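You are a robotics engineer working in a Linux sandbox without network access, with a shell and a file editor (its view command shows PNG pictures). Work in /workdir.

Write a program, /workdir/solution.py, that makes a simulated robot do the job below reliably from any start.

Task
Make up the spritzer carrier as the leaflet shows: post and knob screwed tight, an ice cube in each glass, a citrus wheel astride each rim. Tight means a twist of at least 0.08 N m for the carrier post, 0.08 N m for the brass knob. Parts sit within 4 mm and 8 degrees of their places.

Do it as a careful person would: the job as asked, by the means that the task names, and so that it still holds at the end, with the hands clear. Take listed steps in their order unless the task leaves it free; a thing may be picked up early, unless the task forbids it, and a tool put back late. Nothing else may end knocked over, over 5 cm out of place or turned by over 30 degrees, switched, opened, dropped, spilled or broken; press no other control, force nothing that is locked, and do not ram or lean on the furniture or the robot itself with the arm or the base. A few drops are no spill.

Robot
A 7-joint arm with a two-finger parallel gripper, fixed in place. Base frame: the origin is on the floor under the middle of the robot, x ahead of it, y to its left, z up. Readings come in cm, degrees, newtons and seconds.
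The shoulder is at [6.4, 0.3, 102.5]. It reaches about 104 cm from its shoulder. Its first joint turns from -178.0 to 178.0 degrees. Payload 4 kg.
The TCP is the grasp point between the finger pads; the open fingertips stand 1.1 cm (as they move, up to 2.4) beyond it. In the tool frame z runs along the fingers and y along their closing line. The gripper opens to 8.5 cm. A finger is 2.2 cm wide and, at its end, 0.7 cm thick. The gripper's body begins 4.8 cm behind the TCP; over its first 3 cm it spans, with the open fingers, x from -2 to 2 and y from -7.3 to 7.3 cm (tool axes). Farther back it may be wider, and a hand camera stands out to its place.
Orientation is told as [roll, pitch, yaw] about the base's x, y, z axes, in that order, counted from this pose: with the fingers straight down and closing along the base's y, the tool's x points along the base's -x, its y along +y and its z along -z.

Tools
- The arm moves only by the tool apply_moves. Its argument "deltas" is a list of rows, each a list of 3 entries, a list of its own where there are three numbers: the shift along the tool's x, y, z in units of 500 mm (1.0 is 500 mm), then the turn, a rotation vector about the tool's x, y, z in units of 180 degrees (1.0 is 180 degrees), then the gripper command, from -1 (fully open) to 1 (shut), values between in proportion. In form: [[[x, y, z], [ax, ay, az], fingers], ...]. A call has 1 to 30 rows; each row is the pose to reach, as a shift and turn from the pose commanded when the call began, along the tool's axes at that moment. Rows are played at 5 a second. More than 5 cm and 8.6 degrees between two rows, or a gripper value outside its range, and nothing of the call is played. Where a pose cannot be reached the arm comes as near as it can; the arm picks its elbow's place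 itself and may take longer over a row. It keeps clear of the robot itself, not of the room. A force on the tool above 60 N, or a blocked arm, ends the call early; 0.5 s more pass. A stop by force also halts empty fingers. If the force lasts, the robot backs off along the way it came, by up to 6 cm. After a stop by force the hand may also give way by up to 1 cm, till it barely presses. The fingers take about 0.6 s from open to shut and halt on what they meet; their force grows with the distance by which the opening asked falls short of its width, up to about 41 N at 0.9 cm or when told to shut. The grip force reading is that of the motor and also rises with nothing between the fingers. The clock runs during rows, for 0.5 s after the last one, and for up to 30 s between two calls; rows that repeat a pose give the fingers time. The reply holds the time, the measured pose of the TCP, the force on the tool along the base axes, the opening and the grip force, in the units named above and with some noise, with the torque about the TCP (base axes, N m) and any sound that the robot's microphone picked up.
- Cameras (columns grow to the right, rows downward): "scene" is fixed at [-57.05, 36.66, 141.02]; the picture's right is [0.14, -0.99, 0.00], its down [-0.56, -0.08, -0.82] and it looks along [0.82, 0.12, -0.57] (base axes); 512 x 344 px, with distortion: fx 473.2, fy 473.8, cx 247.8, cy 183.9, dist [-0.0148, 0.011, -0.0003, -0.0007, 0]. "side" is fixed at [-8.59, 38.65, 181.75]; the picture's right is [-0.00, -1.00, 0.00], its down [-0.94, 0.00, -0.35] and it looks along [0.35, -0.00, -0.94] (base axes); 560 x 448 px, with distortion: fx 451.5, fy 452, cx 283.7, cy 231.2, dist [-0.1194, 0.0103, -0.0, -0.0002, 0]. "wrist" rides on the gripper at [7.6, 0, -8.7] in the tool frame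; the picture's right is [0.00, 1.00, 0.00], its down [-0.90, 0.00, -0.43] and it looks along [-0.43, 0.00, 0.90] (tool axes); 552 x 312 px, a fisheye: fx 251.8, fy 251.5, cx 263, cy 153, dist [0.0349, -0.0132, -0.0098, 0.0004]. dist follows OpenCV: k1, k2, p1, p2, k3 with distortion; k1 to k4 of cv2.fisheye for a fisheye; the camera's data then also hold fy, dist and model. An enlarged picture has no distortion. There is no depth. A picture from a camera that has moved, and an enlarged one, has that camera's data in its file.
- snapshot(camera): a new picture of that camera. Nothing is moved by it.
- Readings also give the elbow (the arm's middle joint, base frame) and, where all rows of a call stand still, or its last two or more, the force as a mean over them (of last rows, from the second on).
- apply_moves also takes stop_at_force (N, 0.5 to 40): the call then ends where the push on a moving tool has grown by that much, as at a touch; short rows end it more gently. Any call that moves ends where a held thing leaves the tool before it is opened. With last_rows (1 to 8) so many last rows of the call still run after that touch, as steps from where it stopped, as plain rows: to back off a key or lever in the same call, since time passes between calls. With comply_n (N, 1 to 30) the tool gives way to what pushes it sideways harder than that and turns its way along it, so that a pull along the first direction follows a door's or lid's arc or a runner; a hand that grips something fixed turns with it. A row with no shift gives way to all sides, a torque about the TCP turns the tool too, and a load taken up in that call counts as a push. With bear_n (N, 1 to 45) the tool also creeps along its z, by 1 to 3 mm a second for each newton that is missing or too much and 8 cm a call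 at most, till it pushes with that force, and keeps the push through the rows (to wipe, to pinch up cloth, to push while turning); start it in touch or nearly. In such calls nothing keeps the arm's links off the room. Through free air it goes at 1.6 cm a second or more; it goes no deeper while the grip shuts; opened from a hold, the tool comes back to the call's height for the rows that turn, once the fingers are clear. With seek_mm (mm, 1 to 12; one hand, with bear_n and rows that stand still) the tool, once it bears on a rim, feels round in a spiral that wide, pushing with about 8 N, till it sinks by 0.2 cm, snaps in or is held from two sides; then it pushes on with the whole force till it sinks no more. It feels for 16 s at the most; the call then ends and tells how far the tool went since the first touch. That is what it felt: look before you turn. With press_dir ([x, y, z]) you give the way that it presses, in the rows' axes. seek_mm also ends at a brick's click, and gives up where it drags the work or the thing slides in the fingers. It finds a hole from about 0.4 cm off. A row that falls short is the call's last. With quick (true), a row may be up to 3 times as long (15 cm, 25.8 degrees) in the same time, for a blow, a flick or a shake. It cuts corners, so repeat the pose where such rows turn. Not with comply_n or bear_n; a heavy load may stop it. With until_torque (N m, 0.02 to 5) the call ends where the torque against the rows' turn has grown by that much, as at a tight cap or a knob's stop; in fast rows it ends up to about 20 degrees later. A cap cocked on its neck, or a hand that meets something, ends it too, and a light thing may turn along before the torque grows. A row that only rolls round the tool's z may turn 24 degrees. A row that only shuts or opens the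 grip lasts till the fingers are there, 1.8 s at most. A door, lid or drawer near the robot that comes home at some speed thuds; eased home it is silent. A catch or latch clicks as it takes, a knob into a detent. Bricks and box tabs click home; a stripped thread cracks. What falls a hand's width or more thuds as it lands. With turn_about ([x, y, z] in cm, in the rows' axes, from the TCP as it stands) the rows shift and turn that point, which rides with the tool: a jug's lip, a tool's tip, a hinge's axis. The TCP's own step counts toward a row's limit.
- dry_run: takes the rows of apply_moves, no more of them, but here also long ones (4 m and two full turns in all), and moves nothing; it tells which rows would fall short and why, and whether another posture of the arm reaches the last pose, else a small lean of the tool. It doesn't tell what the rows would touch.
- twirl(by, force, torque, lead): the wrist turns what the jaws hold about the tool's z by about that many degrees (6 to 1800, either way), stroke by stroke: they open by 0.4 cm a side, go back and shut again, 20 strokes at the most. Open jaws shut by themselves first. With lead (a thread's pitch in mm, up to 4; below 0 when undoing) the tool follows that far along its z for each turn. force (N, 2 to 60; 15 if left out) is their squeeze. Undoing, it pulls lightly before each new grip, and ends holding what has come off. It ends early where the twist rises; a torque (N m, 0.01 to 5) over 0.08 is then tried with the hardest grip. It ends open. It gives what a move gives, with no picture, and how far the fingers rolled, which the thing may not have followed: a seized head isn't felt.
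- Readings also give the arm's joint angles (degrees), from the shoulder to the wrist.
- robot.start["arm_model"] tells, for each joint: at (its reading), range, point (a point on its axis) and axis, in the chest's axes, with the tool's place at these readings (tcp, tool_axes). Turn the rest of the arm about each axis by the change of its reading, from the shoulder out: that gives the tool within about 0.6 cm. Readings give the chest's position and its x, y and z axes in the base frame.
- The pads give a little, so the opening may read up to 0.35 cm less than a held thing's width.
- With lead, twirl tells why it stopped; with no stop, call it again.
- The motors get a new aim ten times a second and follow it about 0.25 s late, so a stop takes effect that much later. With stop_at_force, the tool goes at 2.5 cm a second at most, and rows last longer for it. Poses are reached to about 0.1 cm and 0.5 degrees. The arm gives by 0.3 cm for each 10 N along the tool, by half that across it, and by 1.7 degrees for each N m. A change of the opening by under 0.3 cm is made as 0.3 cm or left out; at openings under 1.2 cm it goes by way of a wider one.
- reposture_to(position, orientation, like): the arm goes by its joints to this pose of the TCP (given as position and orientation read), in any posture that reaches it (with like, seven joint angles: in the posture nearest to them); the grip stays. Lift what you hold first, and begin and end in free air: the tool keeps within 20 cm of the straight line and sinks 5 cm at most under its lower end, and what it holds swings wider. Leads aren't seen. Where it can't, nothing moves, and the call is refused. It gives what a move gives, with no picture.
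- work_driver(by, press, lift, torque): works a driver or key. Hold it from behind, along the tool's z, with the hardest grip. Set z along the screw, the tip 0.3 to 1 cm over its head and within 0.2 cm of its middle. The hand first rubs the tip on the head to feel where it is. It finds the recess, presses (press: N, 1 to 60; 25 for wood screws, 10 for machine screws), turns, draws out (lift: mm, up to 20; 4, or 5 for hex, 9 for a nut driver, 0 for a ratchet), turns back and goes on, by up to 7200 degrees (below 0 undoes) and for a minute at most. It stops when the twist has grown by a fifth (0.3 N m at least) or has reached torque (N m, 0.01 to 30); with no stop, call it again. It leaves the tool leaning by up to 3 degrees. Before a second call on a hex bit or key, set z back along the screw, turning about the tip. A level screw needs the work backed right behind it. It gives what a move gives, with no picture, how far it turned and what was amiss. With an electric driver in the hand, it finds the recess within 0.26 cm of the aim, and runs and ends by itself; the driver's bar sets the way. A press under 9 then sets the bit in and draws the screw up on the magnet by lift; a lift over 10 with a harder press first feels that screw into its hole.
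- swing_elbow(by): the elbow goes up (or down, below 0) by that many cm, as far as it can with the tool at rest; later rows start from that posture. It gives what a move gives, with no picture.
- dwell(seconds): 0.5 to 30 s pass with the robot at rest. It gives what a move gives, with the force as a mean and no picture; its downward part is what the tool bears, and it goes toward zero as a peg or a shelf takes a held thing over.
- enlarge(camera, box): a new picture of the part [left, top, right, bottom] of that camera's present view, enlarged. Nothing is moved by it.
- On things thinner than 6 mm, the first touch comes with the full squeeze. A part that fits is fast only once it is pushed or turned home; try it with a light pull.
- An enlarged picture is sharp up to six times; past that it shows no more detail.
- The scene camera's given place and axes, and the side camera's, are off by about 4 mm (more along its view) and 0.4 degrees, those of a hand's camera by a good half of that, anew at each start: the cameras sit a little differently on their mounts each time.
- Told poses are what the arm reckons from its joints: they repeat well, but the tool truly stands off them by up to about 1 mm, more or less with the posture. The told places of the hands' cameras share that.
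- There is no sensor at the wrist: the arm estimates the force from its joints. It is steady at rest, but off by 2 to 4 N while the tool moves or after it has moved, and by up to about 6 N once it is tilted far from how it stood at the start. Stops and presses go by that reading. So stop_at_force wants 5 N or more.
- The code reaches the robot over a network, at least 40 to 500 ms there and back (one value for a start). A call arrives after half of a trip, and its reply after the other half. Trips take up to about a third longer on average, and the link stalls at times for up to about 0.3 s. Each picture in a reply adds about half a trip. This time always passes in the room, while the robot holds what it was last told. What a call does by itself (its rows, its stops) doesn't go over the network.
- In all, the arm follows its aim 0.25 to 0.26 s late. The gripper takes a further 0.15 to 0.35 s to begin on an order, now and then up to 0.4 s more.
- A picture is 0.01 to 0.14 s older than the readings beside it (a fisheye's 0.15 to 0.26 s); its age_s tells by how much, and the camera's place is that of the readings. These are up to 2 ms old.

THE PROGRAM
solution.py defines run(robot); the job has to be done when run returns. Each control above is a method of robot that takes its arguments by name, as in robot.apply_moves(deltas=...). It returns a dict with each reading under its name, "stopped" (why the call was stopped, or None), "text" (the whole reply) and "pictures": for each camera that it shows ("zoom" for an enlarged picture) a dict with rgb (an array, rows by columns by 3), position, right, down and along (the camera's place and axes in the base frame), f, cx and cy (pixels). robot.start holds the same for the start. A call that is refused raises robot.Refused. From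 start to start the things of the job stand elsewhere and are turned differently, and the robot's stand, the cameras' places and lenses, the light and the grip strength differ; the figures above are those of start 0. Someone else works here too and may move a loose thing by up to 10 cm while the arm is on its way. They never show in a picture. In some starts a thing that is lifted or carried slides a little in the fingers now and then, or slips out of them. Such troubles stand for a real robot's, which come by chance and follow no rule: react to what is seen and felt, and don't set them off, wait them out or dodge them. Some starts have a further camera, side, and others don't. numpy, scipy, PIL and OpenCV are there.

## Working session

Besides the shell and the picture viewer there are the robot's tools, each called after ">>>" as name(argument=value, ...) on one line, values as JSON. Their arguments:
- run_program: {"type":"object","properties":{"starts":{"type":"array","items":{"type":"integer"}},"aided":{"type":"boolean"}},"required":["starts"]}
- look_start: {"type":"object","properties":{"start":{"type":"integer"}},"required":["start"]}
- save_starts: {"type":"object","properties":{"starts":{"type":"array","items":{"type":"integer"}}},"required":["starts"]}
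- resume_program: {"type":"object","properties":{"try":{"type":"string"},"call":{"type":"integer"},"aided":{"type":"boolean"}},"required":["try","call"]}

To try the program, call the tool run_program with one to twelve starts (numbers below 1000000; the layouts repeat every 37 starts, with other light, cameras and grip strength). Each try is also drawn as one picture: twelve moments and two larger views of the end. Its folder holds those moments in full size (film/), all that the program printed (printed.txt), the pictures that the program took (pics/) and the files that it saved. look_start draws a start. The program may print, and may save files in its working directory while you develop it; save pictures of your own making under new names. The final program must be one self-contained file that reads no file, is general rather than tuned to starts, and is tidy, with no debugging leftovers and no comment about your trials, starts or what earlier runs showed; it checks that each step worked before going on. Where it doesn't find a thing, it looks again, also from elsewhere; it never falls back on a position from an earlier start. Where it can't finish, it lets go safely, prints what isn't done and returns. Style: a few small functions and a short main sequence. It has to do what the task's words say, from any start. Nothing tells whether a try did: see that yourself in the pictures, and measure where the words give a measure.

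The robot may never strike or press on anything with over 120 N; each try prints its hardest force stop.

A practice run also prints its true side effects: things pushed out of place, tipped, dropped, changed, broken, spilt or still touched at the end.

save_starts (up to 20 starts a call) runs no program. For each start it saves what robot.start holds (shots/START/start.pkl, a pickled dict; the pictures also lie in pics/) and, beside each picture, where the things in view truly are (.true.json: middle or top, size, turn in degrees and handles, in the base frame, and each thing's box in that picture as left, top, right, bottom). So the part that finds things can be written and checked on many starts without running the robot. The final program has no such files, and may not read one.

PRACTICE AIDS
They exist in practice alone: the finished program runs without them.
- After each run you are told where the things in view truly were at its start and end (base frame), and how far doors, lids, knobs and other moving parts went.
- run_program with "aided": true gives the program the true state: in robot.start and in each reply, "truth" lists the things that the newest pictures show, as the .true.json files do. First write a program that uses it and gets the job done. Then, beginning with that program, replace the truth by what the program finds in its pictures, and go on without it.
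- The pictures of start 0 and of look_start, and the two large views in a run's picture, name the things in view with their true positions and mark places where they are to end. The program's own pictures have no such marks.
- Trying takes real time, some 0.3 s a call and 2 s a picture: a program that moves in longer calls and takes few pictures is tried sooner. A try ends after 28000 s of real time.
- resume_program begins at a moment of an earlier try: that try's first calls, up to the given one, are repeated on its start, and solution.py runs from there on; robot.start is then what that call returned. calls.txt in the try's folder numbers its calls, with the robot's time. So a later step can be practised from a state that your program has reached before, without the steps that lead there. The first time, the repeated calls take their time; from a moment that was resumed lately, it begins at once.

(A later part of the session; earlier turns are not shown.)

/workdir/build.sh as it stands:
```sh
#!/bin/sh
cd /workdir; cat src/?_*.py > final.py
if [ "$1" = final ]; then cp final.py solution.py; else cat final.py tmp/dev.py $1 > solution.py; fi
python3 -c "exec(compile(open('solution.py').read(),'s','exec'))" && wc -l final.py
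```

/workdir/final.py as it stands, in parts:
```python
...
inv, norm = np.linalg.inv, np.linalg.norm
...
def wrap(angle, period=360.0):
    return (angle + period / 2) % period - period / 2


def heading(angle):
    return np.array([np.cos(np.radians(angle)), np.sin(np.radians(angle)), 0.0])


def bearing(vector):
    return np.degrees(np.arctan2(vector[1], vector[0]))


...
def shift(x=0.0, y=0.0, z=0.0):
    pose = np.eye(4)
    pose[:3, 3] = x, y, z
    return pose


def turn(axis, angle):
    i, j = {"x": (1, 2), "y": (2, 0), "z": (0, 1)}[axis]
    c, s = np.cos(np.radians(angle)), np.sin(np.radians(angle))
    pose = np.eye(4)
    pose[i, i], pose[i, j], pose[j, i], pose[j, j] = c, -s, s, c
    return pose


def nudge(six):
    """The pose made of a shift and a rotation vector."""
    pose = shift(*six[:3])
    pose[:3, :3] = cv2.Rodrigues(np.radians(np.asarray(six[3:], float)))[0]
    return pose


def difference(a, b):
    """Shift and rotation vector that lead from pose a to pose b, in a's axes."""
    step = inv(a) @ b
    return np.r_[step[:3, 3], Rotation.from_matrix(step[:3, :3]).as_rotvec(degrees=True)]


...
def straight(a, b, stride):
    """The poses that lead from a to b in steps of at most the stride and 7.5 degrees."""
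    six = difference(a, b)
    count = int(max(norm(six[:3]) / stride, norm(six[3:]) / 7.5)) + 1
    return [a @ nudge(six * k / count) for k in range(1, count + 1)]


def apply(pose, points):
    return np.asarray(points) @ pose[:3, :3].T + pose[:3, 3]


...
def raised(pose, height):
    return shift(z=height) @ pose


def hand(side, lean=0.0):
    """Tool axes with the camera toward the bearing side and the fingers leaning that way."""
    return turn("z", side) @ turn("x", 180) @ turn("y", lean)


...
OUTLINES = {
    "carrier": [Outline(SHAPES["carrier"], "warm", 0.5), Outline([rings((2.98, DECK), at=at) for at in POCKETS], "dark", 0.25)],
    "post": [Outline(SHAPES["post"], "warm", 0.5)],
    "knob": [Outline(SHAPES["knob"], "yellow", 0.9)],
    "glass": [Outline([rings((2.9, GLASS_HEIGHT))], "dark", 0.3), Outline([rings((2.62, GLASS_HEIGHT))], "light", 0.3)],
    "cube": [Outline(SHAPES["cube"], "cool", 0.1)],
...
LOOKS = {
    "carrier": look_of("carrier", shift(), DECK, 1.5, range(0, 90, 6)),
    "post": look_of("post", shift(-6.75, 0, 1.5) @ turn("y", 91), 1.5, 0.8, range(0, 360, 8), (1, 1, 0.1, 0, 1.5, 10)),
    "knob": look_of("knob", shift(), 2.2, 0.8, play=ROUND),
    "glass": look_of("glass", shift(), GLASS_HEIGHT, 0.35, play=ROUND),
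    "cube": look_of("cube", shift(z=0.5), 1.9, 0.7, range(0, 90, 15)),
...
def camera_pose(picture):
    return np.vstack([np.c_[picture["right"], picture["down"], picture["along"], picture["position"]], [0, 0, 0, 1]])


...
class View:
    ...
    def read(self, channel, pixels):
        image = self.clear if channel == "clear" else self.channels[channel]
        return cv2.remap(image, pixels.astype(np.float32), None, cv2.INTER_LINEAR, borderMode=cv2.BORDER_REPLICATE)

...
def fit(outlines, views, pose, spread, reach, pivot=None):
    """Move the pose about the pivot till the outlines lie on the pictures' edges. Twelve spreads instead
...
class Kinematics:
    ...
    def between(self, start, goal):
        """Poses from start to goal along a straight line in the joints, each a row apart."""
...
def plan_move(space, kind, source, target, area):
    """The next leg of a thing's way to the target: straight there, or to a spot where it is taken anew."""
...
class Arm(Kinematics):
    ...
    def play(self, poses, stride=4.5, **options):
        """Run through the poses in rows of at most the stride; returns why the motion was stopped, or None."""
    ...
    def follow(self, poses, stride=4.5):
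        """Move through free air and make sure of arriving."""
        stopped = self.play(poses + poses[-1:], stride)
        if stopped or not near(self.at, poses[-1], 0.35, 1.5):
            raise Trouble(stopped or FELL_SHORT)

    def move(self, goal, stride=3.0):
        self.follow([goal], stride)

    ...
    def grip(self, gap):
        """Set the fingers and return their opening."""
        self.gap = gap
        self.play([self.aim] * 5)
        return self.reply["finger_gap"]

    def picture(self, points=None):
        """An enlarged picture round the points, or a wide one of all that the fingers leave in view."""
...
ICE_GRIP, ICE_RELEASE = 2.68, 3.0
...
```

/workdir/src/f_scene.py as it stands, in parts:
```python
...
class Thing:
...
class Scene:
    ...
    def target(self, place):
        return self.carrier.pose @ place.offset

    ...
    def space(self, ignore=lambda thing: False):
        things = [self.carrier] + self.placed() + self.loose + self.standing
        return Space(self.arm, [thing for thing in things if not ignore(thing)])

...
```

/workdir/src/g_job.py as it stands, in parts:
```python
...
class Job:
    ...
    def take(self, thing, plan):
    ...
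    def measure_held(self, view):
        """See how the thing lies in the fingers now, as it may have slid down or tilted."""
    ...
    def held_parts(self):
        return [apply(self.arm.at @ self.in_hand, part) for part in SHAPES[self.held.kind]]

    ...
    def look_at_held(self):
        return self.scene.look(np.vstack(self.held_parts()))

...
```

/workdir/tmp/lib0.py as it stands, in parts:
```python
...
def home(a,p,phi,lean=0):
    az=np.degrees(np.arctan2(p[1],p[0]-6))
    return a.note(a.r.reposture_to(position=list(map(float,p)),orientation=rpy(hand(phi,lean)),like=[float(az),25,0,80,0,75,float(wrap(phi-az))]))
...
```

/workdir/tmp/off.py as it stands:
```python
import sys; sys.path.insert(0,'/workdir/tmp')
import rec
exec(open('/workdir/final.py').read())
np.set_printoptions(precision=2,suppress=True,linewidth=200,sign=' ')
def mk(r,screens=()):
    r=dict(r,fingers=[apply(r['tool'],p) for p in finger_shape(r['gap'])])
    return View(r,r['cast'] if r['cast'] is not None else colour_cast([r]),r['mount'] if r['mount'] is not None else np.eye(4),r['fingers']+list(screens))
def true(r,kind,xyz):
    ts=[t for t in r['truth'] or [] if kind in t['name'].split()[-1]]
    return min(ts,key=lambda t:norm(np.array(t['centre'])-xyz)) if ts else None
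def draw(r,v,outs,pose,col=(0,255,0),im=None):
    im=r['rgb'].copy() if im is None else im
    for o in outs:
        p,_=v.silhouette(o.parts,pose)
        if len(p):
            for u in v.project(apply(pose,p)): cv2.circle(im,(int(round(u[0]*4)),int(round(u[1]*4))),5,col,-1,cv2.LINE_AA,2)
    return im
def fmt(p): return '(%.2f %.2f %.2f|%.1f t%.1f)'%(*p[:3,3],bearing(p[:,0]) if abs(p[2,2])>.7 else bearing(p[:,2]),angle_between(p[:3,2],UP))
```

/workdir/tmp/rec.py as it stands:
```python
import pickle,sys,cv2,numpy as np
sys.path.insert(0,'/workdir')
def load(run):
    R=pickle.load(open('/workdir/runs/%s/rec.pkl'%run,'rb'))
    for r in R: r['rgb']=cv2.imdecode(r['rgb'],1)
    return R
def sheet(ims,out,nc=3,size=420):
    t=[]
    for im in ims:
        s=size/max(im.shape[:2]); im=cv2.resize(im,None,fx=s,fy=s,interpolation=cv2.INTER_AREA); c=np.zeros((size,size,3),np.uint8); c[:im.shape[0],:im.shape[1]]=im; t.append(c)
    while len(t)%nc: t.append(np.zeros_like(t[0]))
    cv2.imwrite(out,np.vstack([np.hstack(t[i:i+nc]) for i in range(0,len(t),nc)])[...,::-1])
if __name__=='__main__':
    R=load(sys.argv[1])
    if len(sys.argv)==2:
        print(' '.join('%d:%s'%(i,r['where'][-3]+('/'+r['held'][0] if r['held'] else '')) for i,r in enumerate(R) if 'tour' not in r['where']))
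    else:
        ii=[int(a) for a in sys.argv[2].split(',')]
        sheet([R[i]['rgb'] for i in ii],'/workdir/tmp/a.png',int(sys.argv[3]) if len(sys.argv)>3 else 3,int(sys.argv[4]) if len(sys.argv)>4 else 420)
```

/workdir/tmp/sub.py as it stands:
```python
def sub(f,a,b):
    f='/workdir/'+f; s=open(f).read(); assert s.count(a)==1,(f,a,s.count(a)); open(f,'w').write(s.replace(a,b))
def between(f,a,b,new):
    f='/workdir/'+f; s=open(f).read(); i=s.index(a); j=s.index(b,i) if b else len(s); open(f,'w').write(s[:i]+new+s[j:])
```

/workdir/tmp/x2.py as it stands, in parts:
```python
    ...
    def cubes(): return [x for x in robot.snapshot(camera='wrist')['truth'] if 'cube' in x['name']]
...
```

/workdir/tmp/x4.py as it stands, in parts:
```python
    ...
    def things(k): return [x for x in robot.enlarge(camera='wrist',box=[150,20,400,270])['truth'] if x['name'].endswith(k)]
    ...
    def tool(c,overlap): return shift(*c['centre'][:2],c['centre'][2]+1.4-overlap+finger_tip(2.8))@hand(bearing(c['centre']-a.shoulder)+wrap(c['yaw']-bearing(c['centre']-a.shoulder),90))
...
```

>>> run_program(starts=[38], aided=true)

```text
start 38: the program crashed; ended at 320 s after 166 calls; force stops 0; side effects: sp ice on the floor; sp glass is still touched; sp glass is still touched; picture: runs/035_start38/film.png
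truly, at the start (base frame, cm): spritzer carrier middle [42.8, 54.9, 76.0], turned 38.0 degrees; spritzer glass middle [23.5, 45.1, 78.2], turned -132.0 degrees; berry ice cube middle [46.9, 22.7, 75.9], turned -54.0 degrees; lime wheel middle [58.4, 43.8, 76.9], turned 49.0 degrees; spritzer glass middle [11.1, 59.1, 78.2], turned 6.0 degrees; berry ice cube middle [50.9, 18.3, 75.9], turned -50.0 degrees; lemon wheel middle [62.3, 40.4, 76.9], turned 49.0 degrees; spritzer glass middle [24.5, 61.0, 78.2], turned 19.0 degrees; berry ice cube middle [51.4, 26.8, 75.9], turned -46.0 degrees; lime wheel middle [66.3, 37.0, 76.9], turned 49.0 degrees; spritzer glass middle [22.3, 78.5, 78.2], turned -22.0 degrees; berry ice cube middle [55.4, 22.3, 75.9], turned -42.0 degrees; lemon wheel middle [70.2, 33.6, 76.9], turned 49.0 degrees; carrier post middle [15.9, 69.5, 75.4], turned 121.0 degrees; brass knob middle [34.1, 77.0, 75.6], turned -172.0 degrees; ice dish middle [51.1, 22.5, 74.6], turned -48.0 degrees
truly, at the end (base frame, cm): spritzer carrier middle [44.3, 51.1, 76.0], turned 37.0 degrees; spritzer glass middle [23.5, 45.4, 78.2], turned -101.0 degrees; berry ice cube middle [46.9, 22.7, 75.9], turned -54.0 degrees; lime wheel middle [58.4, 43.8, 76.9], turned 49.0 degrees; spritzer glass middle [11.1, 59.1, 78.2], turned 5.0 degrees; berry ice cube middle [17.6, 60.8, 75.4], turned -79.0 degrees; lemon wheel middle [62.3, 40.4, 76.9], turned 49.0 degrees; spritzer glass middle [24.5, 61.3, 78.2], turned 20.0 degrees; berry ice cube middle [34.6, 60.0, 75.4], turned -123.0 degrees; lime wheel middle [66.3, 37.0, 76.9], turned 49.0 degrees; spritzer glass middle [22.3, 78.5, 78.2], turned -22.0 degrees; berry ice cube middle [55.4, 42.6, 1.4], turned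 -87.0 degrees; lemon wheel middle [70.2, 33.6, 76.9], turned 49.0 degrees; carrier post middle [20.7, 73.0, 75.4], turned -143.0 degrees; brass knob middle [34.1, 77.0, 75.6], turned -172.0 degrees; chiller cap middle [-5.0, 84.1, 75.4], turned -45.0 degrees
Traceback (most recent call last):
  File "solution.py", line 1369, in run
    c=cubes.pop(); a.move(raised(a.aim,12)); a.move(raised(tool(c,overlap),20)); a.move(raised(tool(c,overlap),2))
                                                                                 ~~~~~~^^^^^^^^^^^^^^^^^^^^^^^^^^^
  File "solution.py", line 737, in move
    self.follow([goal], stride)
    ~~~~~~~~~~~^^^^^^^^^^^^^^^^
  File "solution.py", line 734, in follow
    raise Trouble(stopped or FELL_SHORT)
<run_path>.Trouble: the arm fell short
```

```bash
cd /workdir && cut -c1-200 runs/035_start38/exp.txt
```

```text
{'name': 'spritzer glass', 'centre': [23.6, 45.5, 76.9], 'size': [5.8, 5.8, 8.5], 'yaw': -111.0, 'tilt': 90, 'foot_top_z': [73.5, 80.3]}
{'name': 'spritzer glass', 'centre': [23.6, 45.4, 78.2], 'size': [5.8, 5.8, 8.5], 'yaw': -100.0, 'tilt': 180, 'foot_top_z': [74.0, 82.5]}
(5.25, 3.0, 0.9, 0, 0) [-2.00e-02 -1.40e-01 -1.40e-01  0.00e+00  8.39e+01  1.70e+00]
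(5.25, 3.0, 0.9, 0, 6) [  5.39   2.99 -22.32  90.    75.4    5.  ]
(5.25, 3.0, 0.9, 0, 0) [ 7.00e-02 -2.00e-02 -7.00e-02  0.00e+00  8.39e+01  1.80e+00]
(5.25, 3.0, 0.9, 0, 6) [ 8.71e+00 -1.00e-02 -9.91e+00  1.80e+02  7.54e+01  5.00e-01]
(5.25, 3.0, 0.9, 6, 0) [ -6.71  -2.02  -7.13 180.    75.4    1.9 ]
(5.25, 3.0, 0.9, 0, 0) [4.00e-02 3.00e-02 1.47e+00 1.80e+02 8.39e+01 6.00e-01]
(5.25, 3.0, 0.9, 0, 6) [ 4.58 -1.   -5.01 90.   75.4   2.1 ]
(5.25, 3.0, 0.9, 6, 0) [  4.82  -2.61 -32.01 180.    75.4    0.7 ]
(5.25, 3.0, 0.9, 0, 0) [-7.00e-02 -1.00e-02 -4.60e-01  1.80e+02  8.39e+01  2.30e+00]
(5.25, 3.0, 0.9, 0, 6) [  8.85   2.62 -31.99  90.    75.4    0.9 ]
(5.25, 3.0, 0.9, 6, 0) [ 7.00e-02 -6.00e-02  1.15e+00  9.50e+01  8.90e+01  1.65e+01]
(5.25, 3.0, 0.9, 0, 6) [  9.46  -1.28  -0.49 180.    75.4    1.5 ]
(5.25, 3.0, 0.9, 6, 0) [-0.43  6.8  34.91 90.   75.4   0.8 ]
(5.25, 3.0, 0.9, 0, 0) [15.48 -6.03 11.22 90.   75.4   1.6 ]
```

```bash
cd /workdir && python3 - <<'EOF'
exec(open('/workdir/tmp/sub.py').read())
between('tmp/x4.py',"    c=None; res=",None,'''    c=None; res={k:[] for k in CONDS}; t0=time.time()
    def usable(x): return x['centre'][2]>74 and abs(wrap(x['tilt'],90))<3 and 35<norm(np.array(x['centre'])[:2]-a.shoulder[:2])<72
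    for n in range(N):
        for k in CONDS:
            h,rel,overlap,sig=k; h+=np.random.uniform(-.05,.05); a.gap=4.2; tx,ty=np.random.normal(0,sig,2)
            try:
                if c is None or c['centre'][2]<80:
                    a.move(raised(a.aim,12))
                    if c is None or not usable(c) or min(norm(np.array(c['centre'])[:2]-x['centre'][:2]) for x in things('glass'))<7.5:
                        if not cubes: break
                        c=cubes.pop()
                    a.move(raised(tool(c,overlap),20)); a.move(raised(tool(c,overlap),2))
                a.follow([raised(tool(c,overlap),1.2),tool(c,overlap)],1.5); a.grip(ICE_GRIP); f=a.reply['grasp_force']
                hand_in_cube=inv(shift(*c['centre'])@hand(bearing(a.aim[:,0])))@a.at; t_pick=difference(hand(bearing(a.at[:,0])),a.at)[3:5]
                off=np.r_[np.random.normal(0,.06,2),h]; yaw=side+np.random.uniform(-40,40)
                goal=shift(*(home+off))@hand(yaw)@turn('x',tx)@turn('y',ty)@shift(*hand_in_cube[:3,3])
                if c['centre'][2]<80: a.move(raised(a.aim,3),.75); a.move(raised(a.aim,13))
                else: a.move(raised(a.aim,2),.75)
                a.follow([goal,goal],3); held=(a.at@inv(hand_in_cube)); t_rel=difference(hand(bearing(a.at[:,0])),a.at)[3:5]
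                a.grip(rel)
            except Trouble as e:
                print('trouble',e,file=out); a.grip(4.2); held=None
                if c and c['centre'][2]<80: c=None; continue
            c=min(things('cube'),key=lambda x:norm(np.array(x['centre'])-home),default=None)
            if held is not None and c:
                d=(np.array(c['centre'])-held[:3,3])*[1,1,0]@hand(yaw)[:3,:3]
                res[k].append((d[0],d[1],wrap(c['yaw']-yaw,90),c['centre'][2],f,*t_pick,*t_rel)); print(k,' '.join('%.2f'%v for v in res[k][-1]),file=out)
            if c and c['centre'][2]>80 and abs(wrap(c['tilt'],90))>4: c=None
            if n%5==0 and k==CONDS[0]:
                g=min(things('glass'),key=lambda x:norm(np.array(x['centre'])-gc)); home[:2]=g['centre'][:2]
        if time.time()-t0>TMAX or (c is None and not cubes): break
    pickle.dump(res,open('res.pkl','wb'))
    for k in CONDS:
        r=np.array(res[k]); m=np.median(r[:,:3],axis=0); e=np.c_[norm(r[:,:2]-m[:2],axis=1),abs(r[:,2]-m[2])]
        print(k,len(r),'med',np.round(m,2),' '.join('%.0f/%.0f'%(10*x,y) for x,y in e if x>0.2 or y>5))
GL=np.array([23.5,45.1]); SIDE=90; N=40; TMAX=1200
CONDS=[(5.25,3.0,0.9,0),(5.7,4.2,0.9,0),(4.85,3.0,0.5,0)]
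''')
EOF
cat final.py tmp/x4.py > solution.py
```

```text
(no output)
```

>>> run_program(starts=[38], aided=true)

```text
start 38: the program ran to its end; ended at 458 s after 251 calls; force stops 0; side effects: sp ice on the floor; picture: runs/036_start38/film.png
truly, at the start (base frame, cm): spritzer carrier middle [42.8, 54.9, 76.0], turned 38.0 degrees; spritzer glass middle [23.5, 45.1, 78.2], turned -132.0 degrees; berry ice cube middle [46.9, 22.7, 75.9], turned -54.0 degrees; lime wheel middle [58.4, 43.8, 76.9], turned 49.0 degrees; spritzer glass middle [11.1, 59.1, 78.2], turned 6.0 degrees; berry ice cube middle [50.9, 18.3, 75.9], turned -50.0 degrees; lemon wheel middle [62.3, 40.4, 76.9], turned 49.0 degrees; spritzer glass middle [24.5, 61.0, 78.2], turned 19.0 degrees; berry ice cube middle [51.4, 26.8, 75.9], turned -46.0 degrees; lime wheel middle [66.3, 37.0, 76.9], turned 49.0 degrees; spritzer glass middle [22.3, 78.5, 78.2], turned -22.0 degrees; berry ice cube middle [55.4, 22.3, 75.9], turned -42.0 degrees; lemon wheel middle [70.2, 33.6, 76.9], turned 49.0 degrees; carrier post middle [15.9, 69.5, 75.4], turned 121.0 degrees; brass knob middle [34.1, 77.0, 75.6], turned -172.0 degrees; ice dish middle [51.1, 22.5, 74.6], turned -48.0 degrees
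truly, at the end (base frame, cm): spritzer carrier middle [42.8, 54.9, 76.0], turned 38.0 degrees; spritzer glass middle [23.6, 45.2, 78.2], turned -100.0 degrees; berry ice cube middle [7.6, 37.1, 1.4], turned 8.0 degrees; lime wheel middle [58.4, 43.8, 76.9], turned 49.0 degrees; spritzer glass middle [11.0, 59.1, 78.2], turned 4.0 degrees; berry ice cube middle [17.2, 52.7, 75.4], turned 125.0 degrees; lemon wheel middle [62.3, 40.4, 76.9], turned 49.0 degrees; spritzer glass middle [24.5, 61.1, 78.2], turned 20.0 degrees; berry ice cube middle [19.8, 47.8, 75.4], turned 123.0 degrees; lime wheel middle [66.3, 37.0, 76.9], turned 49.0 degrees; spritzer glass middle [22.3, 78.5, 78.2], turned -22.0 degrees; berry ice cube middle [11.9, 52.1, 75.3], turned -99.0 degrees; lemon wheel middle [70.2, 33.6, 76.9], turned 49.0 degrees; carrier post middle [15.9, 69.5, 75.4], turned 121.0 degrees; brass knob middle [34.1, 77.0, 75.6], turned -172.0 degrees
(5.25, 3.0, 0.9, 0) 11 med [-0.   -0.02  2.69] 0/15 17/16 1/25 1/41 3/28 9/23 46/37 14/16
(5.7, 4.2, 0.9, 0) 10 med [0.1  0.26 4.13] 77/1 3/3 12/11 16/23 4/30 4/39 11/1 4/6 47/26 49/36
(4.85, 3.0, 0.5, 0) 10 med [-0.02  0.06  2.42] 8/28 1/8 1/41 8/29 0/38 21/7 23/4
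```

```bash
cd /workdir && tail -n +3 runs/036_start38/exp.txt | cut -c1-200
```

```text
(5.25, 3.0, 0.9, 0) -0.00 -0.07 0.01 83.90 1.50 0.10 0.00 0.00 -0.20
(5.7, 4.2, 0.9, 0) 5.06 6.13 5.53 75.40 1.20 0.00 -0.20 -0.20 0.20
(4.85, 3.0, 0.5, 0) -0.05 0.89 30.23 83.90 2.00 0.00 -0.00 0.20 0.00
(5.25, 3.0, 0.9, 0) 0.02 0.00 -11.88 89.10 17.40 0.10 -0.20 0.10 0.10
(5.7, 4.2, 0.9, 0) 0.35 0.41 7.34 83.90 0.00 0.10 -0.00 0.00 0.00
(4.85, 3.0, 0.5, 0) 0.06 0.08 9.93 88.70 18.00 0.00 -0.20 0.10 0.10
(5.25, 3.0, 0.9, 0) 1.50 -0.87 -12.85 83.90 0.00 0.10 0.10 -0.10 0.10
(5.7, 4.2, 0.9, 0) -1.03 -0.19 -6.42 83.90 1.00 -0.10 -0.30 0.30 0.20
(4.85, 3.0, 0.5, 0) -0.01 0.06 4.82 83.90 0.60 -0.30 -0.00 0.00 0.00
(5.25, 3.0, 0.9, 0) -0.08 0.04 27.76 83.90 0.80 0.00 -0.10 0.20 0.10
(4.85, 3.0, 0.5, 0) 0.11 0.07 43.42 83.90 1.90 0.00 0.00 -0.10 0.20
(5.25, 3.0, 0.9, 0) 0.01 0.05 43.44 89.10 28.60 0.20 -0.10 0.00 0.20
(5.7, 4.2, 0.9, 0) 0.19 1.89 -18.51 83.90 0.00 -0.20 0.10 -0.10 -0.00
(4.85, 3.0, 0.5, 0) -0.03 -0.08 5.27 88.80 19.00 -0.20 -0.10 0.00 -0.00
(5.25, 3.0, 0.9, 0) -0.33 -0.02 30.85 83.90 0.10 0.00 -0.00 0.10 -0.10
(5.7, 4.2, 0.9, 0) -0.31 0.26 -26.15 83.90 0.00 0.20 -0.10 0.10 -0.10
(4.85, 3.0, 0.5, 0) -0.67 -0.31 -26.93 83.90 0.10 -0.20 -0.00 0.20 0.10
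(5.25, 3.0, 0.9, 0) -0.58 0.67 25.69 83.90 0.10 -0.10 -0.10 0.30 0.10
(5.7, 4.2, 0.9, 0) -0.34 0.27 42.88 83.90 0.00 0.00 -0.10 0.00 0.00
(4.85, 3.0, 0.5, 0) -0.02 0.02 -36.00 88.70 17.70 -0.10 0.10 -0.10 0.10
(5.25, 3.0, 0.9, 0) 3.42 -3.11 39.24 75.40 0.10 0.20 0.00 0.20 0.10
(5.7, 4.2, 0.9, 0) -0.26 1.28 2.73 83.90 2.30 -0.30 -0.00 0.00 -0.00
(4.85, 3.0, 0.5, 0) -0.06 0.08 0.03 83.90 0.80 0.00 0.10 0.10 0.10
(5.25, 3.0, 0.9, 0) -0.03 -0.14 2.69 83.90 2.20 0.10 0.10 -0.10 -0.20
(5.7, 4.2, 0.9, 0) 0.01 -0.08 -1.96 83.90 0.60 0.00 -0.10 -0.20 0.30
(4.85, 3.0, 0.5, 0) 2.02 -0.48 -4.95 83.90 1.90 0.10 -0.10 0.00 0.10
(5.25, 3.0, 0.9, 0) 1.15 -0.89 -13.15 83.90 1.20 0.00 0.10 0.10 0.30
(5.7, 4.2, 0.9, 0) 2.72 -3.61 30.16 75.40 2.20 0.10 -0.10 -0.20 0.10
(4.85, 3.0, 0.5, 0) 2.27 0.13 -2.04 83.90 0.80 -0.10 -0.10 0.10 0.00
(5.25, 3.0, 0.9, 0) -0.00 0.06 0.03 83.90 2.00 0.00 0.20 -0.10 0.10
(5.7, 4.2, 0.9, 0) 2.07 -4.27 40.43 75.40 1.00 -0.10 0.10 0.10 0.00
trouble the arm fell short
trouble the arm fell short
trouble the arm fell short
```

```bash
cd /workdir && grep -n "==== l" runs/034_start38/log.txt | head -1; grep -B6 -m1 "==== l" runs/034_start38/log.txt | cut -c1-130; sed -n '248,256p' runs/034_start38/calls.txt | cut -c1-100; grep -m1 -o "leaflet([^)]*)" runs/034_start38/log.txt; python3 tmp/rec.py 034_start38
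```

```text
377:fill ==== lime wheel (44.19 65.23 83.00|80.9 t0.0)
  #249 apply_m 7  t 818.3 r302 [41.32, 47.42, 94.72] F [0.8, -0.2, -0.6] gap 3.04 0.1 q43,44,-20,60,14,77,63 
 #250 apply_m 30  t 825.2 r305 [40.76, 52.72, 96.98] F [-1.1, 0.7, -1.0] gap 8.51 0.1 q63,60,18,22,-7,106,-122 
 #251 apply_m 3  t 826.6 r305 [40.61, 52.92, 96.97] F [1.1, -1.1, -1.0] gap 8.51 0.1 q63,61,19,19,-9,108,-136 
 #252 pic56 [134, 33, 356, 254]
 -> track_carrier q0.94 (42.55 55.00 74.00|35.9 t0.0)
 -> judge cube True q0.89 off [-0.09 -0.62  0.    0.    0.   -2.44] 
fill ==== lime wheel (44.19 65.23 83.00|80.9 t0.0)
248 816.1 s apply_moves
249 818.3 s apply_moves
250 825.2 s apply_moves
251 826.6 s apply_moves
252 826.9 s enlarge
253 832.6 s apply_moves
254 834.2 s apply_moves
255 834.6 s enlarge
256 836.4 s apply_moves
leaflet(57.82 59.40 74.00|-47.3 t0.0)
7:pictures_over 8:pictures_over 9:pictures_over 10:pictures_over 11:sight 12:look_at_held/post 13:sight 14:put/post 15:line_up/post 16:put/post 17:line_up/post 18:pictures_over 19:sight 20:look_at_held/knob 21:sight 22:put/knob 23:line_up/knob 24:pictures_over 25:sight 26:put/glass 27:look_at_held/glass 28:pictures_over 29:sight 30:put/glass 31:look_at_held/glass 32:pictures_over 33:sight 34:put/glass 35:look_at_held/glass 36:pictures_over 37:sight 38:put/glass 39:look_at_held/glass 40:pictures_over 41:sight 42:put/cube 43:look_at_held/cube 44:pictures_over 45:sight 46:put/cube 47:look_at_held/cube 48:pictures_over 49:sight 50:put/cube 51:look_at_held/cube 52:pictures_over 53:sight 54:put/cube 55:look_at_held/cube 56:pictures_over 57:sight 58:put/wheel 59:look_at_held/wheel 60:pictures_over 61:sight 62:put/wheel 63:look_at_held/wheel 64:pictures_over 65:sight 66:put/wheel 67:look_at_held/wheel 68:pictures_over 69:sight 70:put/wheel 71:look_at_held/wheel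 72:pictures_over 73:pictures_over 74:pictures_over 75:pictures_over 76:pictures_over
```

```bash
cd /workdir && cat > tmp/x5.py <<'EOF'
exec(open('/workdir/tmp/state38.py').read()) if 0 else None
def resumed(robot):
    robot.start=dict(START,**{k:v for k,v in robot.start.items() if k!='pictures'})
    job=Job(robot); sc=job.scene; job.arm.camera=np.array(CAMERA)
    sc.mount,sc.cast=np.array(MOUNT),np.array(CAST); sc.carrier=Thing('carrier',shift(42.55,55,74)@turn('z',35.9))
    sc.standing=[Thing('leaflet',shift(57.82,59.4,74)@turn('z',-47.3))]; sc.area=sc.carrier.points
    for p in sc.places: p.filled=p.kind!='wheel'; p.fast=True
    return job
def _run(robot):
    job=resumed(robot); sc,arm=job.scene,job.arm
    place=[p for p in sc.places if p.kind=='glass' and norm(sc.target(p)[:2,3]-[41.4,47.4])<1][0]
    for p in sc.places:
        if p.pocket==place.pocket and p.kind in('glass','cube'): p.filled=False
    thing=Thing('glass',sc.target(place),LOOKS['glass']._replace(rest=shift(z=1.2))); sc.loose.append(thing)
    plan=plan_move(sc.space(lambda o:o is thing),'glass',thing.pose,thing.pose,sc.area); job.take(thing,plan)
    base=arm.aim; pivot=shift(*base[:3,3])
    def state(tag):
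        arm.picture(np.vstack(job.held_parts())); T=LAST['truth']; g=arm.at@job.in_hand
        c=min([t for t in T if 'cube' in t['name']],key=lambda t:norm(t['centre']-g[:3,3])); gl=min([t for t in T if 'glass' in t['name']],key=lambda t:norm(t['centre']-g[:3,3]))
        print('STATE',tag,g[:3,:3]@apply(inv(g),c['centre'])*[1,1,0]-g[:3,2]*2.3,c['yaw'],c['tilt'],gl['tilt'],apply(inv(g),gl['centre']),file=sys.stdout)
    state(0)
    d=bearing(np.array([0.2,-0.55]))+180
    for tilt in (2,4,6,8,10,12,15,18,21):
        arm.move(pivot@turn('z',d)@turn('y',tilt)@turn('z',-d)@inv(pivot)@base); state(tilt); arm.robot.dwell(seconds=5); state('+5s')
EOF
python3 - <<'EOF'
exec(open('/workdir/tmp/off.py').read())
import pickle
st=pickle.load(open('/workdir/shots/1/start.pkl','rb'))
R=pickle.load(open('/workdir/runs/034_start38/rec.pkl','rb')); r=R[56]
cam=inv(r['tool'])@camera_pose(r)
import json
w=json.load(open('/workdir/runs/034_start38/pics/000_wrist.json')); s=json.load(open('/workdir/runs/034_start38/pics/000_scene.json'))
print(w.keys())
open('/workdir/tmp/s38.py','w').write('CAMERA=%r\nMOUNT=%r\nCAST=%r\nSTART=%r\nSTART["pictures"]["wrist"]["rgb"]=np.zeros((312,552,3))\n'%(cam.tolist(),r['mount'].tolist(),r['cast'].tolist(),{'arm_model':st['arm_model'],'chest position':st['chest position'],'pictures':{'wrist':w,'scene':s}}))
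EOF
head -c 1500 tmp/s38.py; cat tmp/s38.py tmp/x5.py > tmp/x.py; ./build.sh tmp/x.py
```

```text
dict_keys(['position', 'right', 'down', 'along', 'f', 'cx', 'cy', 'fy', 'dist', 'model', 'age_s'])
CAMERA=[[0.0009218747858126363, -0.9029243057524545, -0.42982871184656124, 7.566025943201218], [1.0000549476009306, 0.0007072788016692727, 0.000633231735433519, -0.012183733618833514], [-0.00022787228706293175, -0.4298262298163586, 0.9028666055901589, -8.686771723916863], [0.0, 0.0, 0.0, 1.0]]
MOUNT=[[0.9999930232727373, -0.0034185041742348424, 0.001505734060582547, 0.009798040673865121], [0.003419719763331703, 0.999993828345767, -0.0008054732254888461, -0.12133722921423434], [-0.0015029712541289695, 0.0008106167944471691, 0.999998541987848, -0.05763698654371168], [0.0, 0.0, 0.0, 1.0]]
CAST=[0.09531017980432477, 0.11551288712184427]
START={'arm_model': {'at': [-21.89, 29.56, -49.17, 87.17, 22.86, 73.8, 150.01], 'range': [[-175.0, 175.0], [-126.0, 126.0], [-175.0, 175.0], [2.0, 145.0], [-175.0, 175.0], [-117.0, 117.0], [-175.0, 175.0]], 'point': [[6.0, 0.0, -12.84], [5.8, -0.5, 0.0], [15.19, -4.96, 18.3], [24.59, -8.29, 36.84], [41.69, 2.27, 31.26], [50.48, 7.37, 28.3], [50.47, 7.39, 11.55]], 'axis': [[0.0, 0.0, 1.0], [0.3729, 0.9279, 0.0], [-0.4578, 0.184, -0.8698], [-0.3669, 0.8521, 0.3733], [-0.8315, -0.4803, 0.2792], [-0.5002, 0.8659, 0.0002], [0.0004, 0.0, 1.0]], 'slides': [False, False, False, False, False, False, False], 'tcp': [50.46, 7.39, -2.65], 'tool_axes': [[-1.0, -0.0004, 0.0004], [-0.0004, 1.0, 0.0], [-0.0004, 0.0, -1.0]]}, 'chest position': [-0.02, -0.01, 102.47], 'pictures': {'wrist': {'position': [43.57, -2.86, 111.13], 'right': [0.0011, 1.0, -0.0012], 'down'1345 final.py
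```

>>> resume_program(try="034_start38", call=252, aided=true)

```text
start 38: the program ran to its end; ended at 923 s after 45 calls; force stops 0; side effects: sp glass is still touched; picture: runs/037_start38/film.png
truly, at the start (base frame, cm): spritzer carrier middle [42.8, 54.9, 76.0], turned 38.0 degrees; spritzer glass middle [23.5, 45.1, 78.2], turned -132.0 degrees; berry ice cube middle [46.9, 22.7, 75.9], turned -54.0 degrees; lime wheel middle [58.4, 43.8, 76.9], turned 49.0 degrees; spritzer glass middle [11.1, 59.1, 78.2], turned 6.0 degrees; berry ice cube middle [50.9, 18.3, 75.9], turned -50.0 degrees; lemon wheel middle [62.3, 40.4, 76.9], turned 49.0 degrees; spritzer glass middle [24.5, 61.0, 78.2], turned 19.0 degrees; berry ice cube middle [51.4, 26.8, 75.9], turned -46.0 degrees; lime wheel middle [66.3, 37.0, 76.9], turned 49.0 degrees; spritzer glass middle [22.3, 78.5, 78.2], turned -22.0 degrees; berry ice cube middle [55.4, 22.3, 75.9], turned -42.0 degrees; lemon wheel middle [70.2, 33.6, 76.9], turned 49.0 degrees; carrier post middle [15.9, 69.5, 75.4], turned 121.0 degrees; brass knob middle [34.1, 77.0, 75.6], turned -172.0 degrees; ice dish middle [51.1, 22.5, 74.6], turned -48.0 degrees
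truly, at the end (base frame, cm): spritzer carrier middle [42.5, 55.0, 76.0], turned 36.0 degrees; spritzer glass middle [43.8, 62.5, 79.4], turned -96.0 degrees; berry ice cube middle [34.9, 56.0, 77.5], turned -159.0 degrees; lime wheel middle [58.4, 43.8, 76.9], turned 49.0 degrees; spritzer glass middle [50.1, 53.8, 79.4], turned 42.0 degrees; berry ice cube middle [50.2, 53.8, 77.5], turned -142.0 degrees; lemon wheel middle [62.3, 40.4, 76.9], turned 49.0 degrees; spritzer glass middle [35.1, 56.2, 79.4], turned 55.0 degrees; berry ice cube middle [41.6, 46.6, 81.7], turned 30.0 degrees; lime wheel middle [66.3, 37.0, 76.9], turned 49.0 degrees; spritzer glass middle [41.6, 46.6, 83.8], turned 14.0 degrees; berry ice cube middle [43.8, 62.4, 77.5], turned -80.0 degrees; lemon wheel middle [70.2, 33.6, 76.9], turned 49.0 degrees; carrier post middle [42.5, 55.0, 83.6], turned -95.0 degrees; brass knob middle [42.5, 55.0, 91.0], turned -114.0 degrees; garnish holder middle [64.3, 38.7, 75.8], turned -41.0 degrees
8 filled 53 s  []
```

```bash
cd /workdir && grep "STATE\|take\|Error\|TROUBLE" runs/037_start38/log.txt | cut -c1-150; python3 tmp/rec.py 037_start38 1,8,14,19 4 330
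```

```text
take glass (41.34 47.47 75.20|35.9 t0.0) cost 1.0 (6.7, 1.7, 5.8, 7.6, 0, 0.0, True, 0)
STATE 0 [ 0.19 -0.54 -2.3 ] 33.0 0 0 [ 0.11  0.05  4.16]
STATE 2 [ 0.2  -0.49 -2.3 ] 33.0 2 2 [ 0.15  0.11  4.21]
STATE +5s [ 0.2  -0.49 -2.3 ] 33.0 2 2 [ 0.15  0.11  4.21]
STATE 4 [ 0.25 -0.54 -2.29] 33.0 4 4 [ 0.09  0.06  4.22]
STATE +5s [ 0.25 -0.54 -2.29] 33.0 4 4 [ 0.09  0.06  4.22]
STATE 6 [ 0.26 -0.47 -2.29] 33.0 6 6 [ 0.08  0.03  4.23]
STATE +5s [ 0.26 -0.47 -2.29] 33.0 6 6 [ 0.08  0.03  4.23]
STATE 8 [ 0.29 -0.47 -2.28] 33.0 8 8 [ 0.14  0.05  4.25]
STATE +5s [ 0.29 -0.47 -2.28] 33.0 8 8 [ 0.14  0.05  4.25]
STATE 10 [ 0.22 -0.46 -2.26] 33.0 10 10 [ 0.06  0.04  4.22]
STATE +5s [ 0.22 -0.46 -2.26] 33.0 10 10 [ 0.14 -0.02  4.24]
STATE 12 [ 0.22 -0.44 -2.25] 33.0 12 12 [ 0.18  0.06  4.17]
STATE +5s [ 0.22 -0.44 -2.25] 33.0 12 12 [ 0.18  0.06  4.17]
STATE 15 [ 0.2  -0.28 -2.22] 33.0 15 15 [ 0.14  0.07  4.17]
STATE +5s [ 0.2  -0.28 -2.22] 33.0 15 15 [ 0.14  0.07  4.17]
STATE 18 [-0.31  0.71 -2.19] 30.0 18 18 [ 0.13  0.04  4.15]
STATE +5s [-0.31  0.71 -2.19] 30.0 18 18 [ 0.1   0.05  4.24]
STATE 21 [-0.34  0.62 -2.15] 30.0 21 21 [ 0.13  0.03  4.21]
STATE +5s [-0.34  0.62 -2.15] 30.0 21 21 [ 0.13  0.03  4.21]
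```

View /workdir/tmp/a.png

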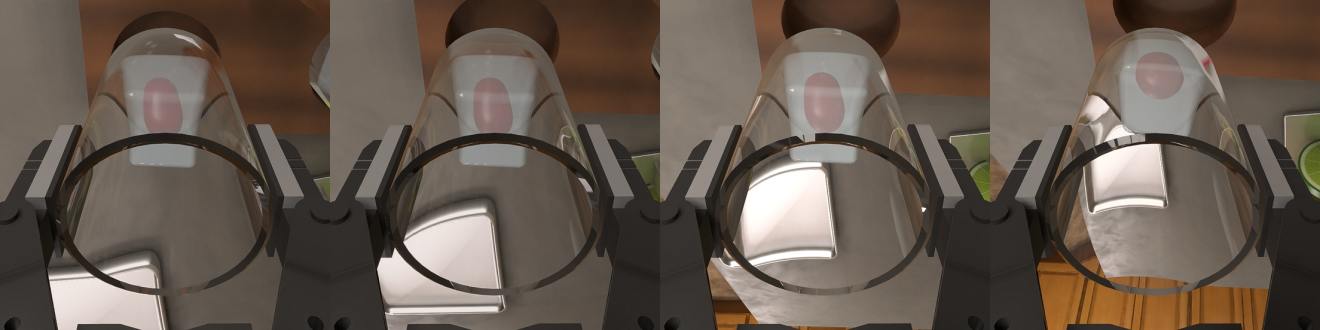

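```bash
cd /workdir && python3 - <<'EOF'
exec(open('/workdir/tmp/sub.py').read())
between('tmp/x5.py',"    def state(tag):",None,'''    job.measure_held(job.look_at_held())
    cube=inv(arm.at@job.in_hand)@raised(shift(41.6,46.9,76.1)@turn('z',33),(arm.at@job.in_hand)[2,3]-75.2)
    def state(tag):
        nonlocal cube
        v=job.look_at_held(); T=LAST['truth']; g=arm.at@job.in_hand
        c=min([t for t in T if 'cube' in t['name']],key=lambda t:norm(t['centre']-g[:3,3])); gl=min([t for t in T if 'glass' in t['name']],key=lambda t:norm(t['centre']-g[:3,3]))
        p,q=fit(OUTLINES['cube'],[v],g@cube,(.5,.5,0,0,0,8),0.8); cube=inv(g)@p
        tr=np.r_[(np.array(c['centre'])-gl['centre'])[:2],0]@g[:3,:3]
        print('STATE',tag,'true',tr[:2],c['yaw'],'seen',cube[:2,3],'%.0f q%.2f'%(bearing(p[:,0]),q)); return tr
    tr=state(0)
    for A,tilts in ((1.5,(8,10,11,12,13,14)),(0.7,(11,12,13,14,15,16)),(2.5,(4,6,8,9,10,11))):
      for tilt in tilts:
        for rep in range(2):
            g=arm.at@job.in_hand; d=bearing(-g[:3,:3]@tr) if norm(tr)>.05 else 0
            tilted=pivot@turn('z',d)@turn('y',tilt)@turn('z',-d)@inv(pivot)@base
            up=straight(base,tilted,4)
            arm.play([base@nudge(difference(base,tilted)*k) for k in (.4,.75,.95,1,1)]+[shift(*A*heading(d))@tilted,tilted]+[base@nudge(difference(base,tilted)*k) for k in (.8,.4,0,0)])
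            new=state((A,tilt)); print('STATE   moved %.2f'%norm(new-tr)); tr=new
''')
EOF
cat tmp/s38.py tmp/x5.py > tmp/x.py; ./build.sh tmp/x.py
```

```text
1345 final.py
```

>>> resume_program(try="034_start38", call=252, aided=true)

```text
start 38: the program ran to its end; ended at 978 s after 82 calls; force stops 0; side effects: sp glass is still touched; picture: runs/038_start38/film.png
truly, at the start (base frame, cm): spritzer carrier middle [42.8, 54.9, 76.0], turned 38.0 degrees; spritzer glass middle [23.5, 45.1, 78.2], turned -132.0 degrees; berry ice cube middle [46.9, 22.7, 75.9], turned -54.0 degrees; lime wheel middle [58.4, 43.8, 76.9], turned 49.0 degrees; spritzer glass middle [11.1, 59.1, 78.2], turned 6.0 degrees; berry ice cube middle [50.9, 18.3, 75.9], turned -50.0 degrees; lemon wheel middle [62.3, 40.4, 76.9], turned 49.0 degrees; spritzer glass middle [24.5, 61.0, 78.2], turned 19.0 degrees; berry ice cube middle [51.4, 26.8, 75.9], turned -46.0 degrees; lime wheel middle [66.3, 37.0, 76.9], turned 49.0 degrees; spritzer glass middle [22.3, 78.5, 78.2], turned -22.0 degrees; berry ice cube middle [55.4, 22.3, 75.9], turned -42.0 degrees; lemon wheel middle [70.2, 33.6, 76.9], turned 49.0 degrees; carrier post middle [15.9, 69.5, 75.4], turned 121.0 degrees; brass knob middle [34.1, 77.0, 75.6], turned -172.0 degrees; ice dish middle [51.1, 22.5, 74.6], turned -48.0 degrees
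truly, at the end (base frame, cm): spritzer carrier middle [42.5, 55.0, 76.0], turned 36.0 degrees; spritzer glass middle [43.8, 62.5, 79.4], turned -96.0 degrees; berry ice cube middle [34.9, 56.0, 77.5], turned -159.0 degrees; lime wheel middle [58.4, 43.8, 76.9], turned 49.0 degrees; spritzer glass middle [50.1, 53.8, 79.4], turned 42.0 degrees; lemon wheel middle [62.3, 40.4, 76.9], turned 49.0 degrees; spritzer glass middle [35.1, 56.2, 79.4], turned 55.0 degrees; lime wheel middle [66.3, 37.0, 76.9], turned 49.0 degrees; spritzer glass middle [41.2, 47.4, 83.6], turned 13.0 degrees; berry ice cube middle [43.8, 62.4, 77.5], turned -80.0 degrees; lemon wheel middle [70.2, 33.6, 76.9], turned 49.0 degrees; carrier post middle [42.5, 55.0, 83.6], turned -95.0 degrees; brass knob middle [42.5, 55.0, 91.0], turned -114.0 degrees; garnish holder middle [64.3, 38.7, 75.8], turned -41.0 degrees; ice dish middle [51.1, 22.5, 74.6], turned -48.0 degrees; leaflet middle [65.0, 65.8, 87.3], turned -48.0 degrees
8 filled 100 s  []
```

```bash
cd /workdir && grep "STATE\|take\|Error\|TROUBLE" runs/038_start38/log.txt | cut -c1-150 | awk '/moved/{printf " %s\n",$3; next} {printf "%s", $0}'
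```

```text
take glass (41.34 47.47 75.20|35.9 t0.0) cost 1.0 (6.7, 1.7, 5.8, 7.6, 0, 0.0, True, 0)STATE 0 true [-0.58  0.05] 33.0 seen [-0.64  0.05] 33 q0.51STATE (1.5, 8) true [-0.72  0.02] 33.0 seen [-0.66  0.04] 33 q0.49 0.14
STATE (1.5, 8) true [-0.72  0.02] 33.0 seen [-0.69  0.05] 33 q0.50 0.00
STATE (1.5, 10) true [ 0.06  0.08] 33.0 seen [ 0.14  0.01] 33 q0.52 0.78
STATE (1.5, 10) true [ 0.08 -0.06] 33.0 seen [ 0.96  0.08] 39 q0.79 0.14
STATE (1.5, 11) true [-0.08  0.06] 33.0 seen [ 0.96  0.24] 39 q0.79 0.20
STATE (1.5, 11) true [ 0.16 -0.12] 33.0 seen [ 0.98  0.08] 40 q0.80 0.30
STATE (1.5, 12) true [-0.1  0.2] 33.0 seen [ 0.9   0.23] 39 q0.78 0.41
STATE (1.5, 12) true [ 0.23 -0.54] 34.0 seen [ 1.03 -0.47] 38 q0.65 0.81
STATE (1.5, 13) true [-0.17  0.62] 35.0 seen [ 0.87 -1.03] 35 q0.31 1.22
STATE (1.5, 13) true [ 0.03 -0.64] 36.0 seen [ 1.03 -0.58] 39 q0.70 1.27
STATE (1.5, 14) true [-0.05  0.78] 37.0 seen [ 1.03 -1.15] 41 q0.31 1.42
STATE (1.5, 14) true [-0.02 -0.72] 39.0 seen [ 1.02 -0.63] 41 q0.65 1.50
STATE (0.7, 11) true [ 0.01 -0.5 ] 39.0 seen [ 0.95 -0.53] 42 q0.64 0.22
STATE (0.7, 11) true [-0.07 -0.44] 39.0 seen [ 0.98 -0.41] 37 q0.64 0.10
STATE (0.7, 12) true [ 0.05 -0.28] 39.0 seen [ 0.92 -0.32] 34 q0.72 0.20
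STATE (0.7, 12) true [-0.08  0.06] 39.0 seen [ 0.91 -0.11] 32 q0.69 0.36
STATE (0.7, 13) true [ 0.24 -0.17] 39.0 seen [ 0.96 -0.29] 33 q0.68 0.40
STATE (0.7, 13) true [ 0.02 -0.14] 39.0 seen [ 0.97 -0.17] 32 q0.68 0.22
STATE (0.7, 14) true [-0.13  0.34] 39.0 seen [ 0.92  0.29] 35 q0.71 0.50
STATE (0.7, 14) true [ 0.08 -0.06] 40.0 seen [ 1.01 -0.13] 34 q0.72 0.45
STATE (0.7, 15) true [-0.49  0.35] 39.0 seen [ 0.81  0.3 ] 35 q0.59 0.70
STATE (0.7, 15) true [-0.08  0.06] 39.0 seen [ 0.93  0.11] 38 q0.70 0.50
STATE (0.7, 16) true [ 0.49 -0.35] 39.0 seen [ 1.1  -0.28] 39 q0.42 0.70
STATE (0.7, 16) true [-0.49  0.35] 38.0 seen [ 0.69  0.34] 34 q0.68 1.20
STATE (2.5, 4) true [ 0.14  0.02] 38.0 seen [ 0.97  0.1 ] 40 q0.75 0.71
STATE (2.5, 4) true [ 0.06  0.08] 38.0 seen [ 0.93  0.06] 39 q0.70 0.10
STATE (2.5, 6) true [-0.2 -0.1] 38.0 seen [ 0.91 -0.22] 34 q0.70 0.32
STATE (2.5, 6) true [ 0.62  0.17] 38.0 seen [ 0.99  0.08] 32 q0.48 0.86
STATE (2.5, 8) true [-0.64 -0.03] 39.0 seen [ 0.64  0.  ] 42 q0.64 1.27
STATE (2.5, 8) true [ 0.72 -0.02] 38.0 seen [ 1.06  0.12] 44 q0.52 1.36
STATE (2.5, 9) true [-0.72  0.02] 37.0 seen [ 0.98  0.07] 42 q0.55 1.44
STATE (2.5, 9) true [ 0.72 -0.03] 37.0 seen [ 1.06  0.09] 44 q0.51 1.44
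STATE (2.5, 10) true [-0.72  0.02] 37.0 seen [ 0.94  0.11] 42 q0.55 1.44
STATE (2.5, 10) true [ 0.78  0.06] 36.0 seen [ 1.03  0.14] 43 q0.53 1.50
STATE (2.5, 11) true [-0.72  0.02] 41.0 seen [ 0.88  0.11] 43 q0.50 1.50
STATE (2.5, 11) true [ 0.72 -0.02] 38.0 seen [ 1.06  0.1 ] 45 q0.50 1.44
```

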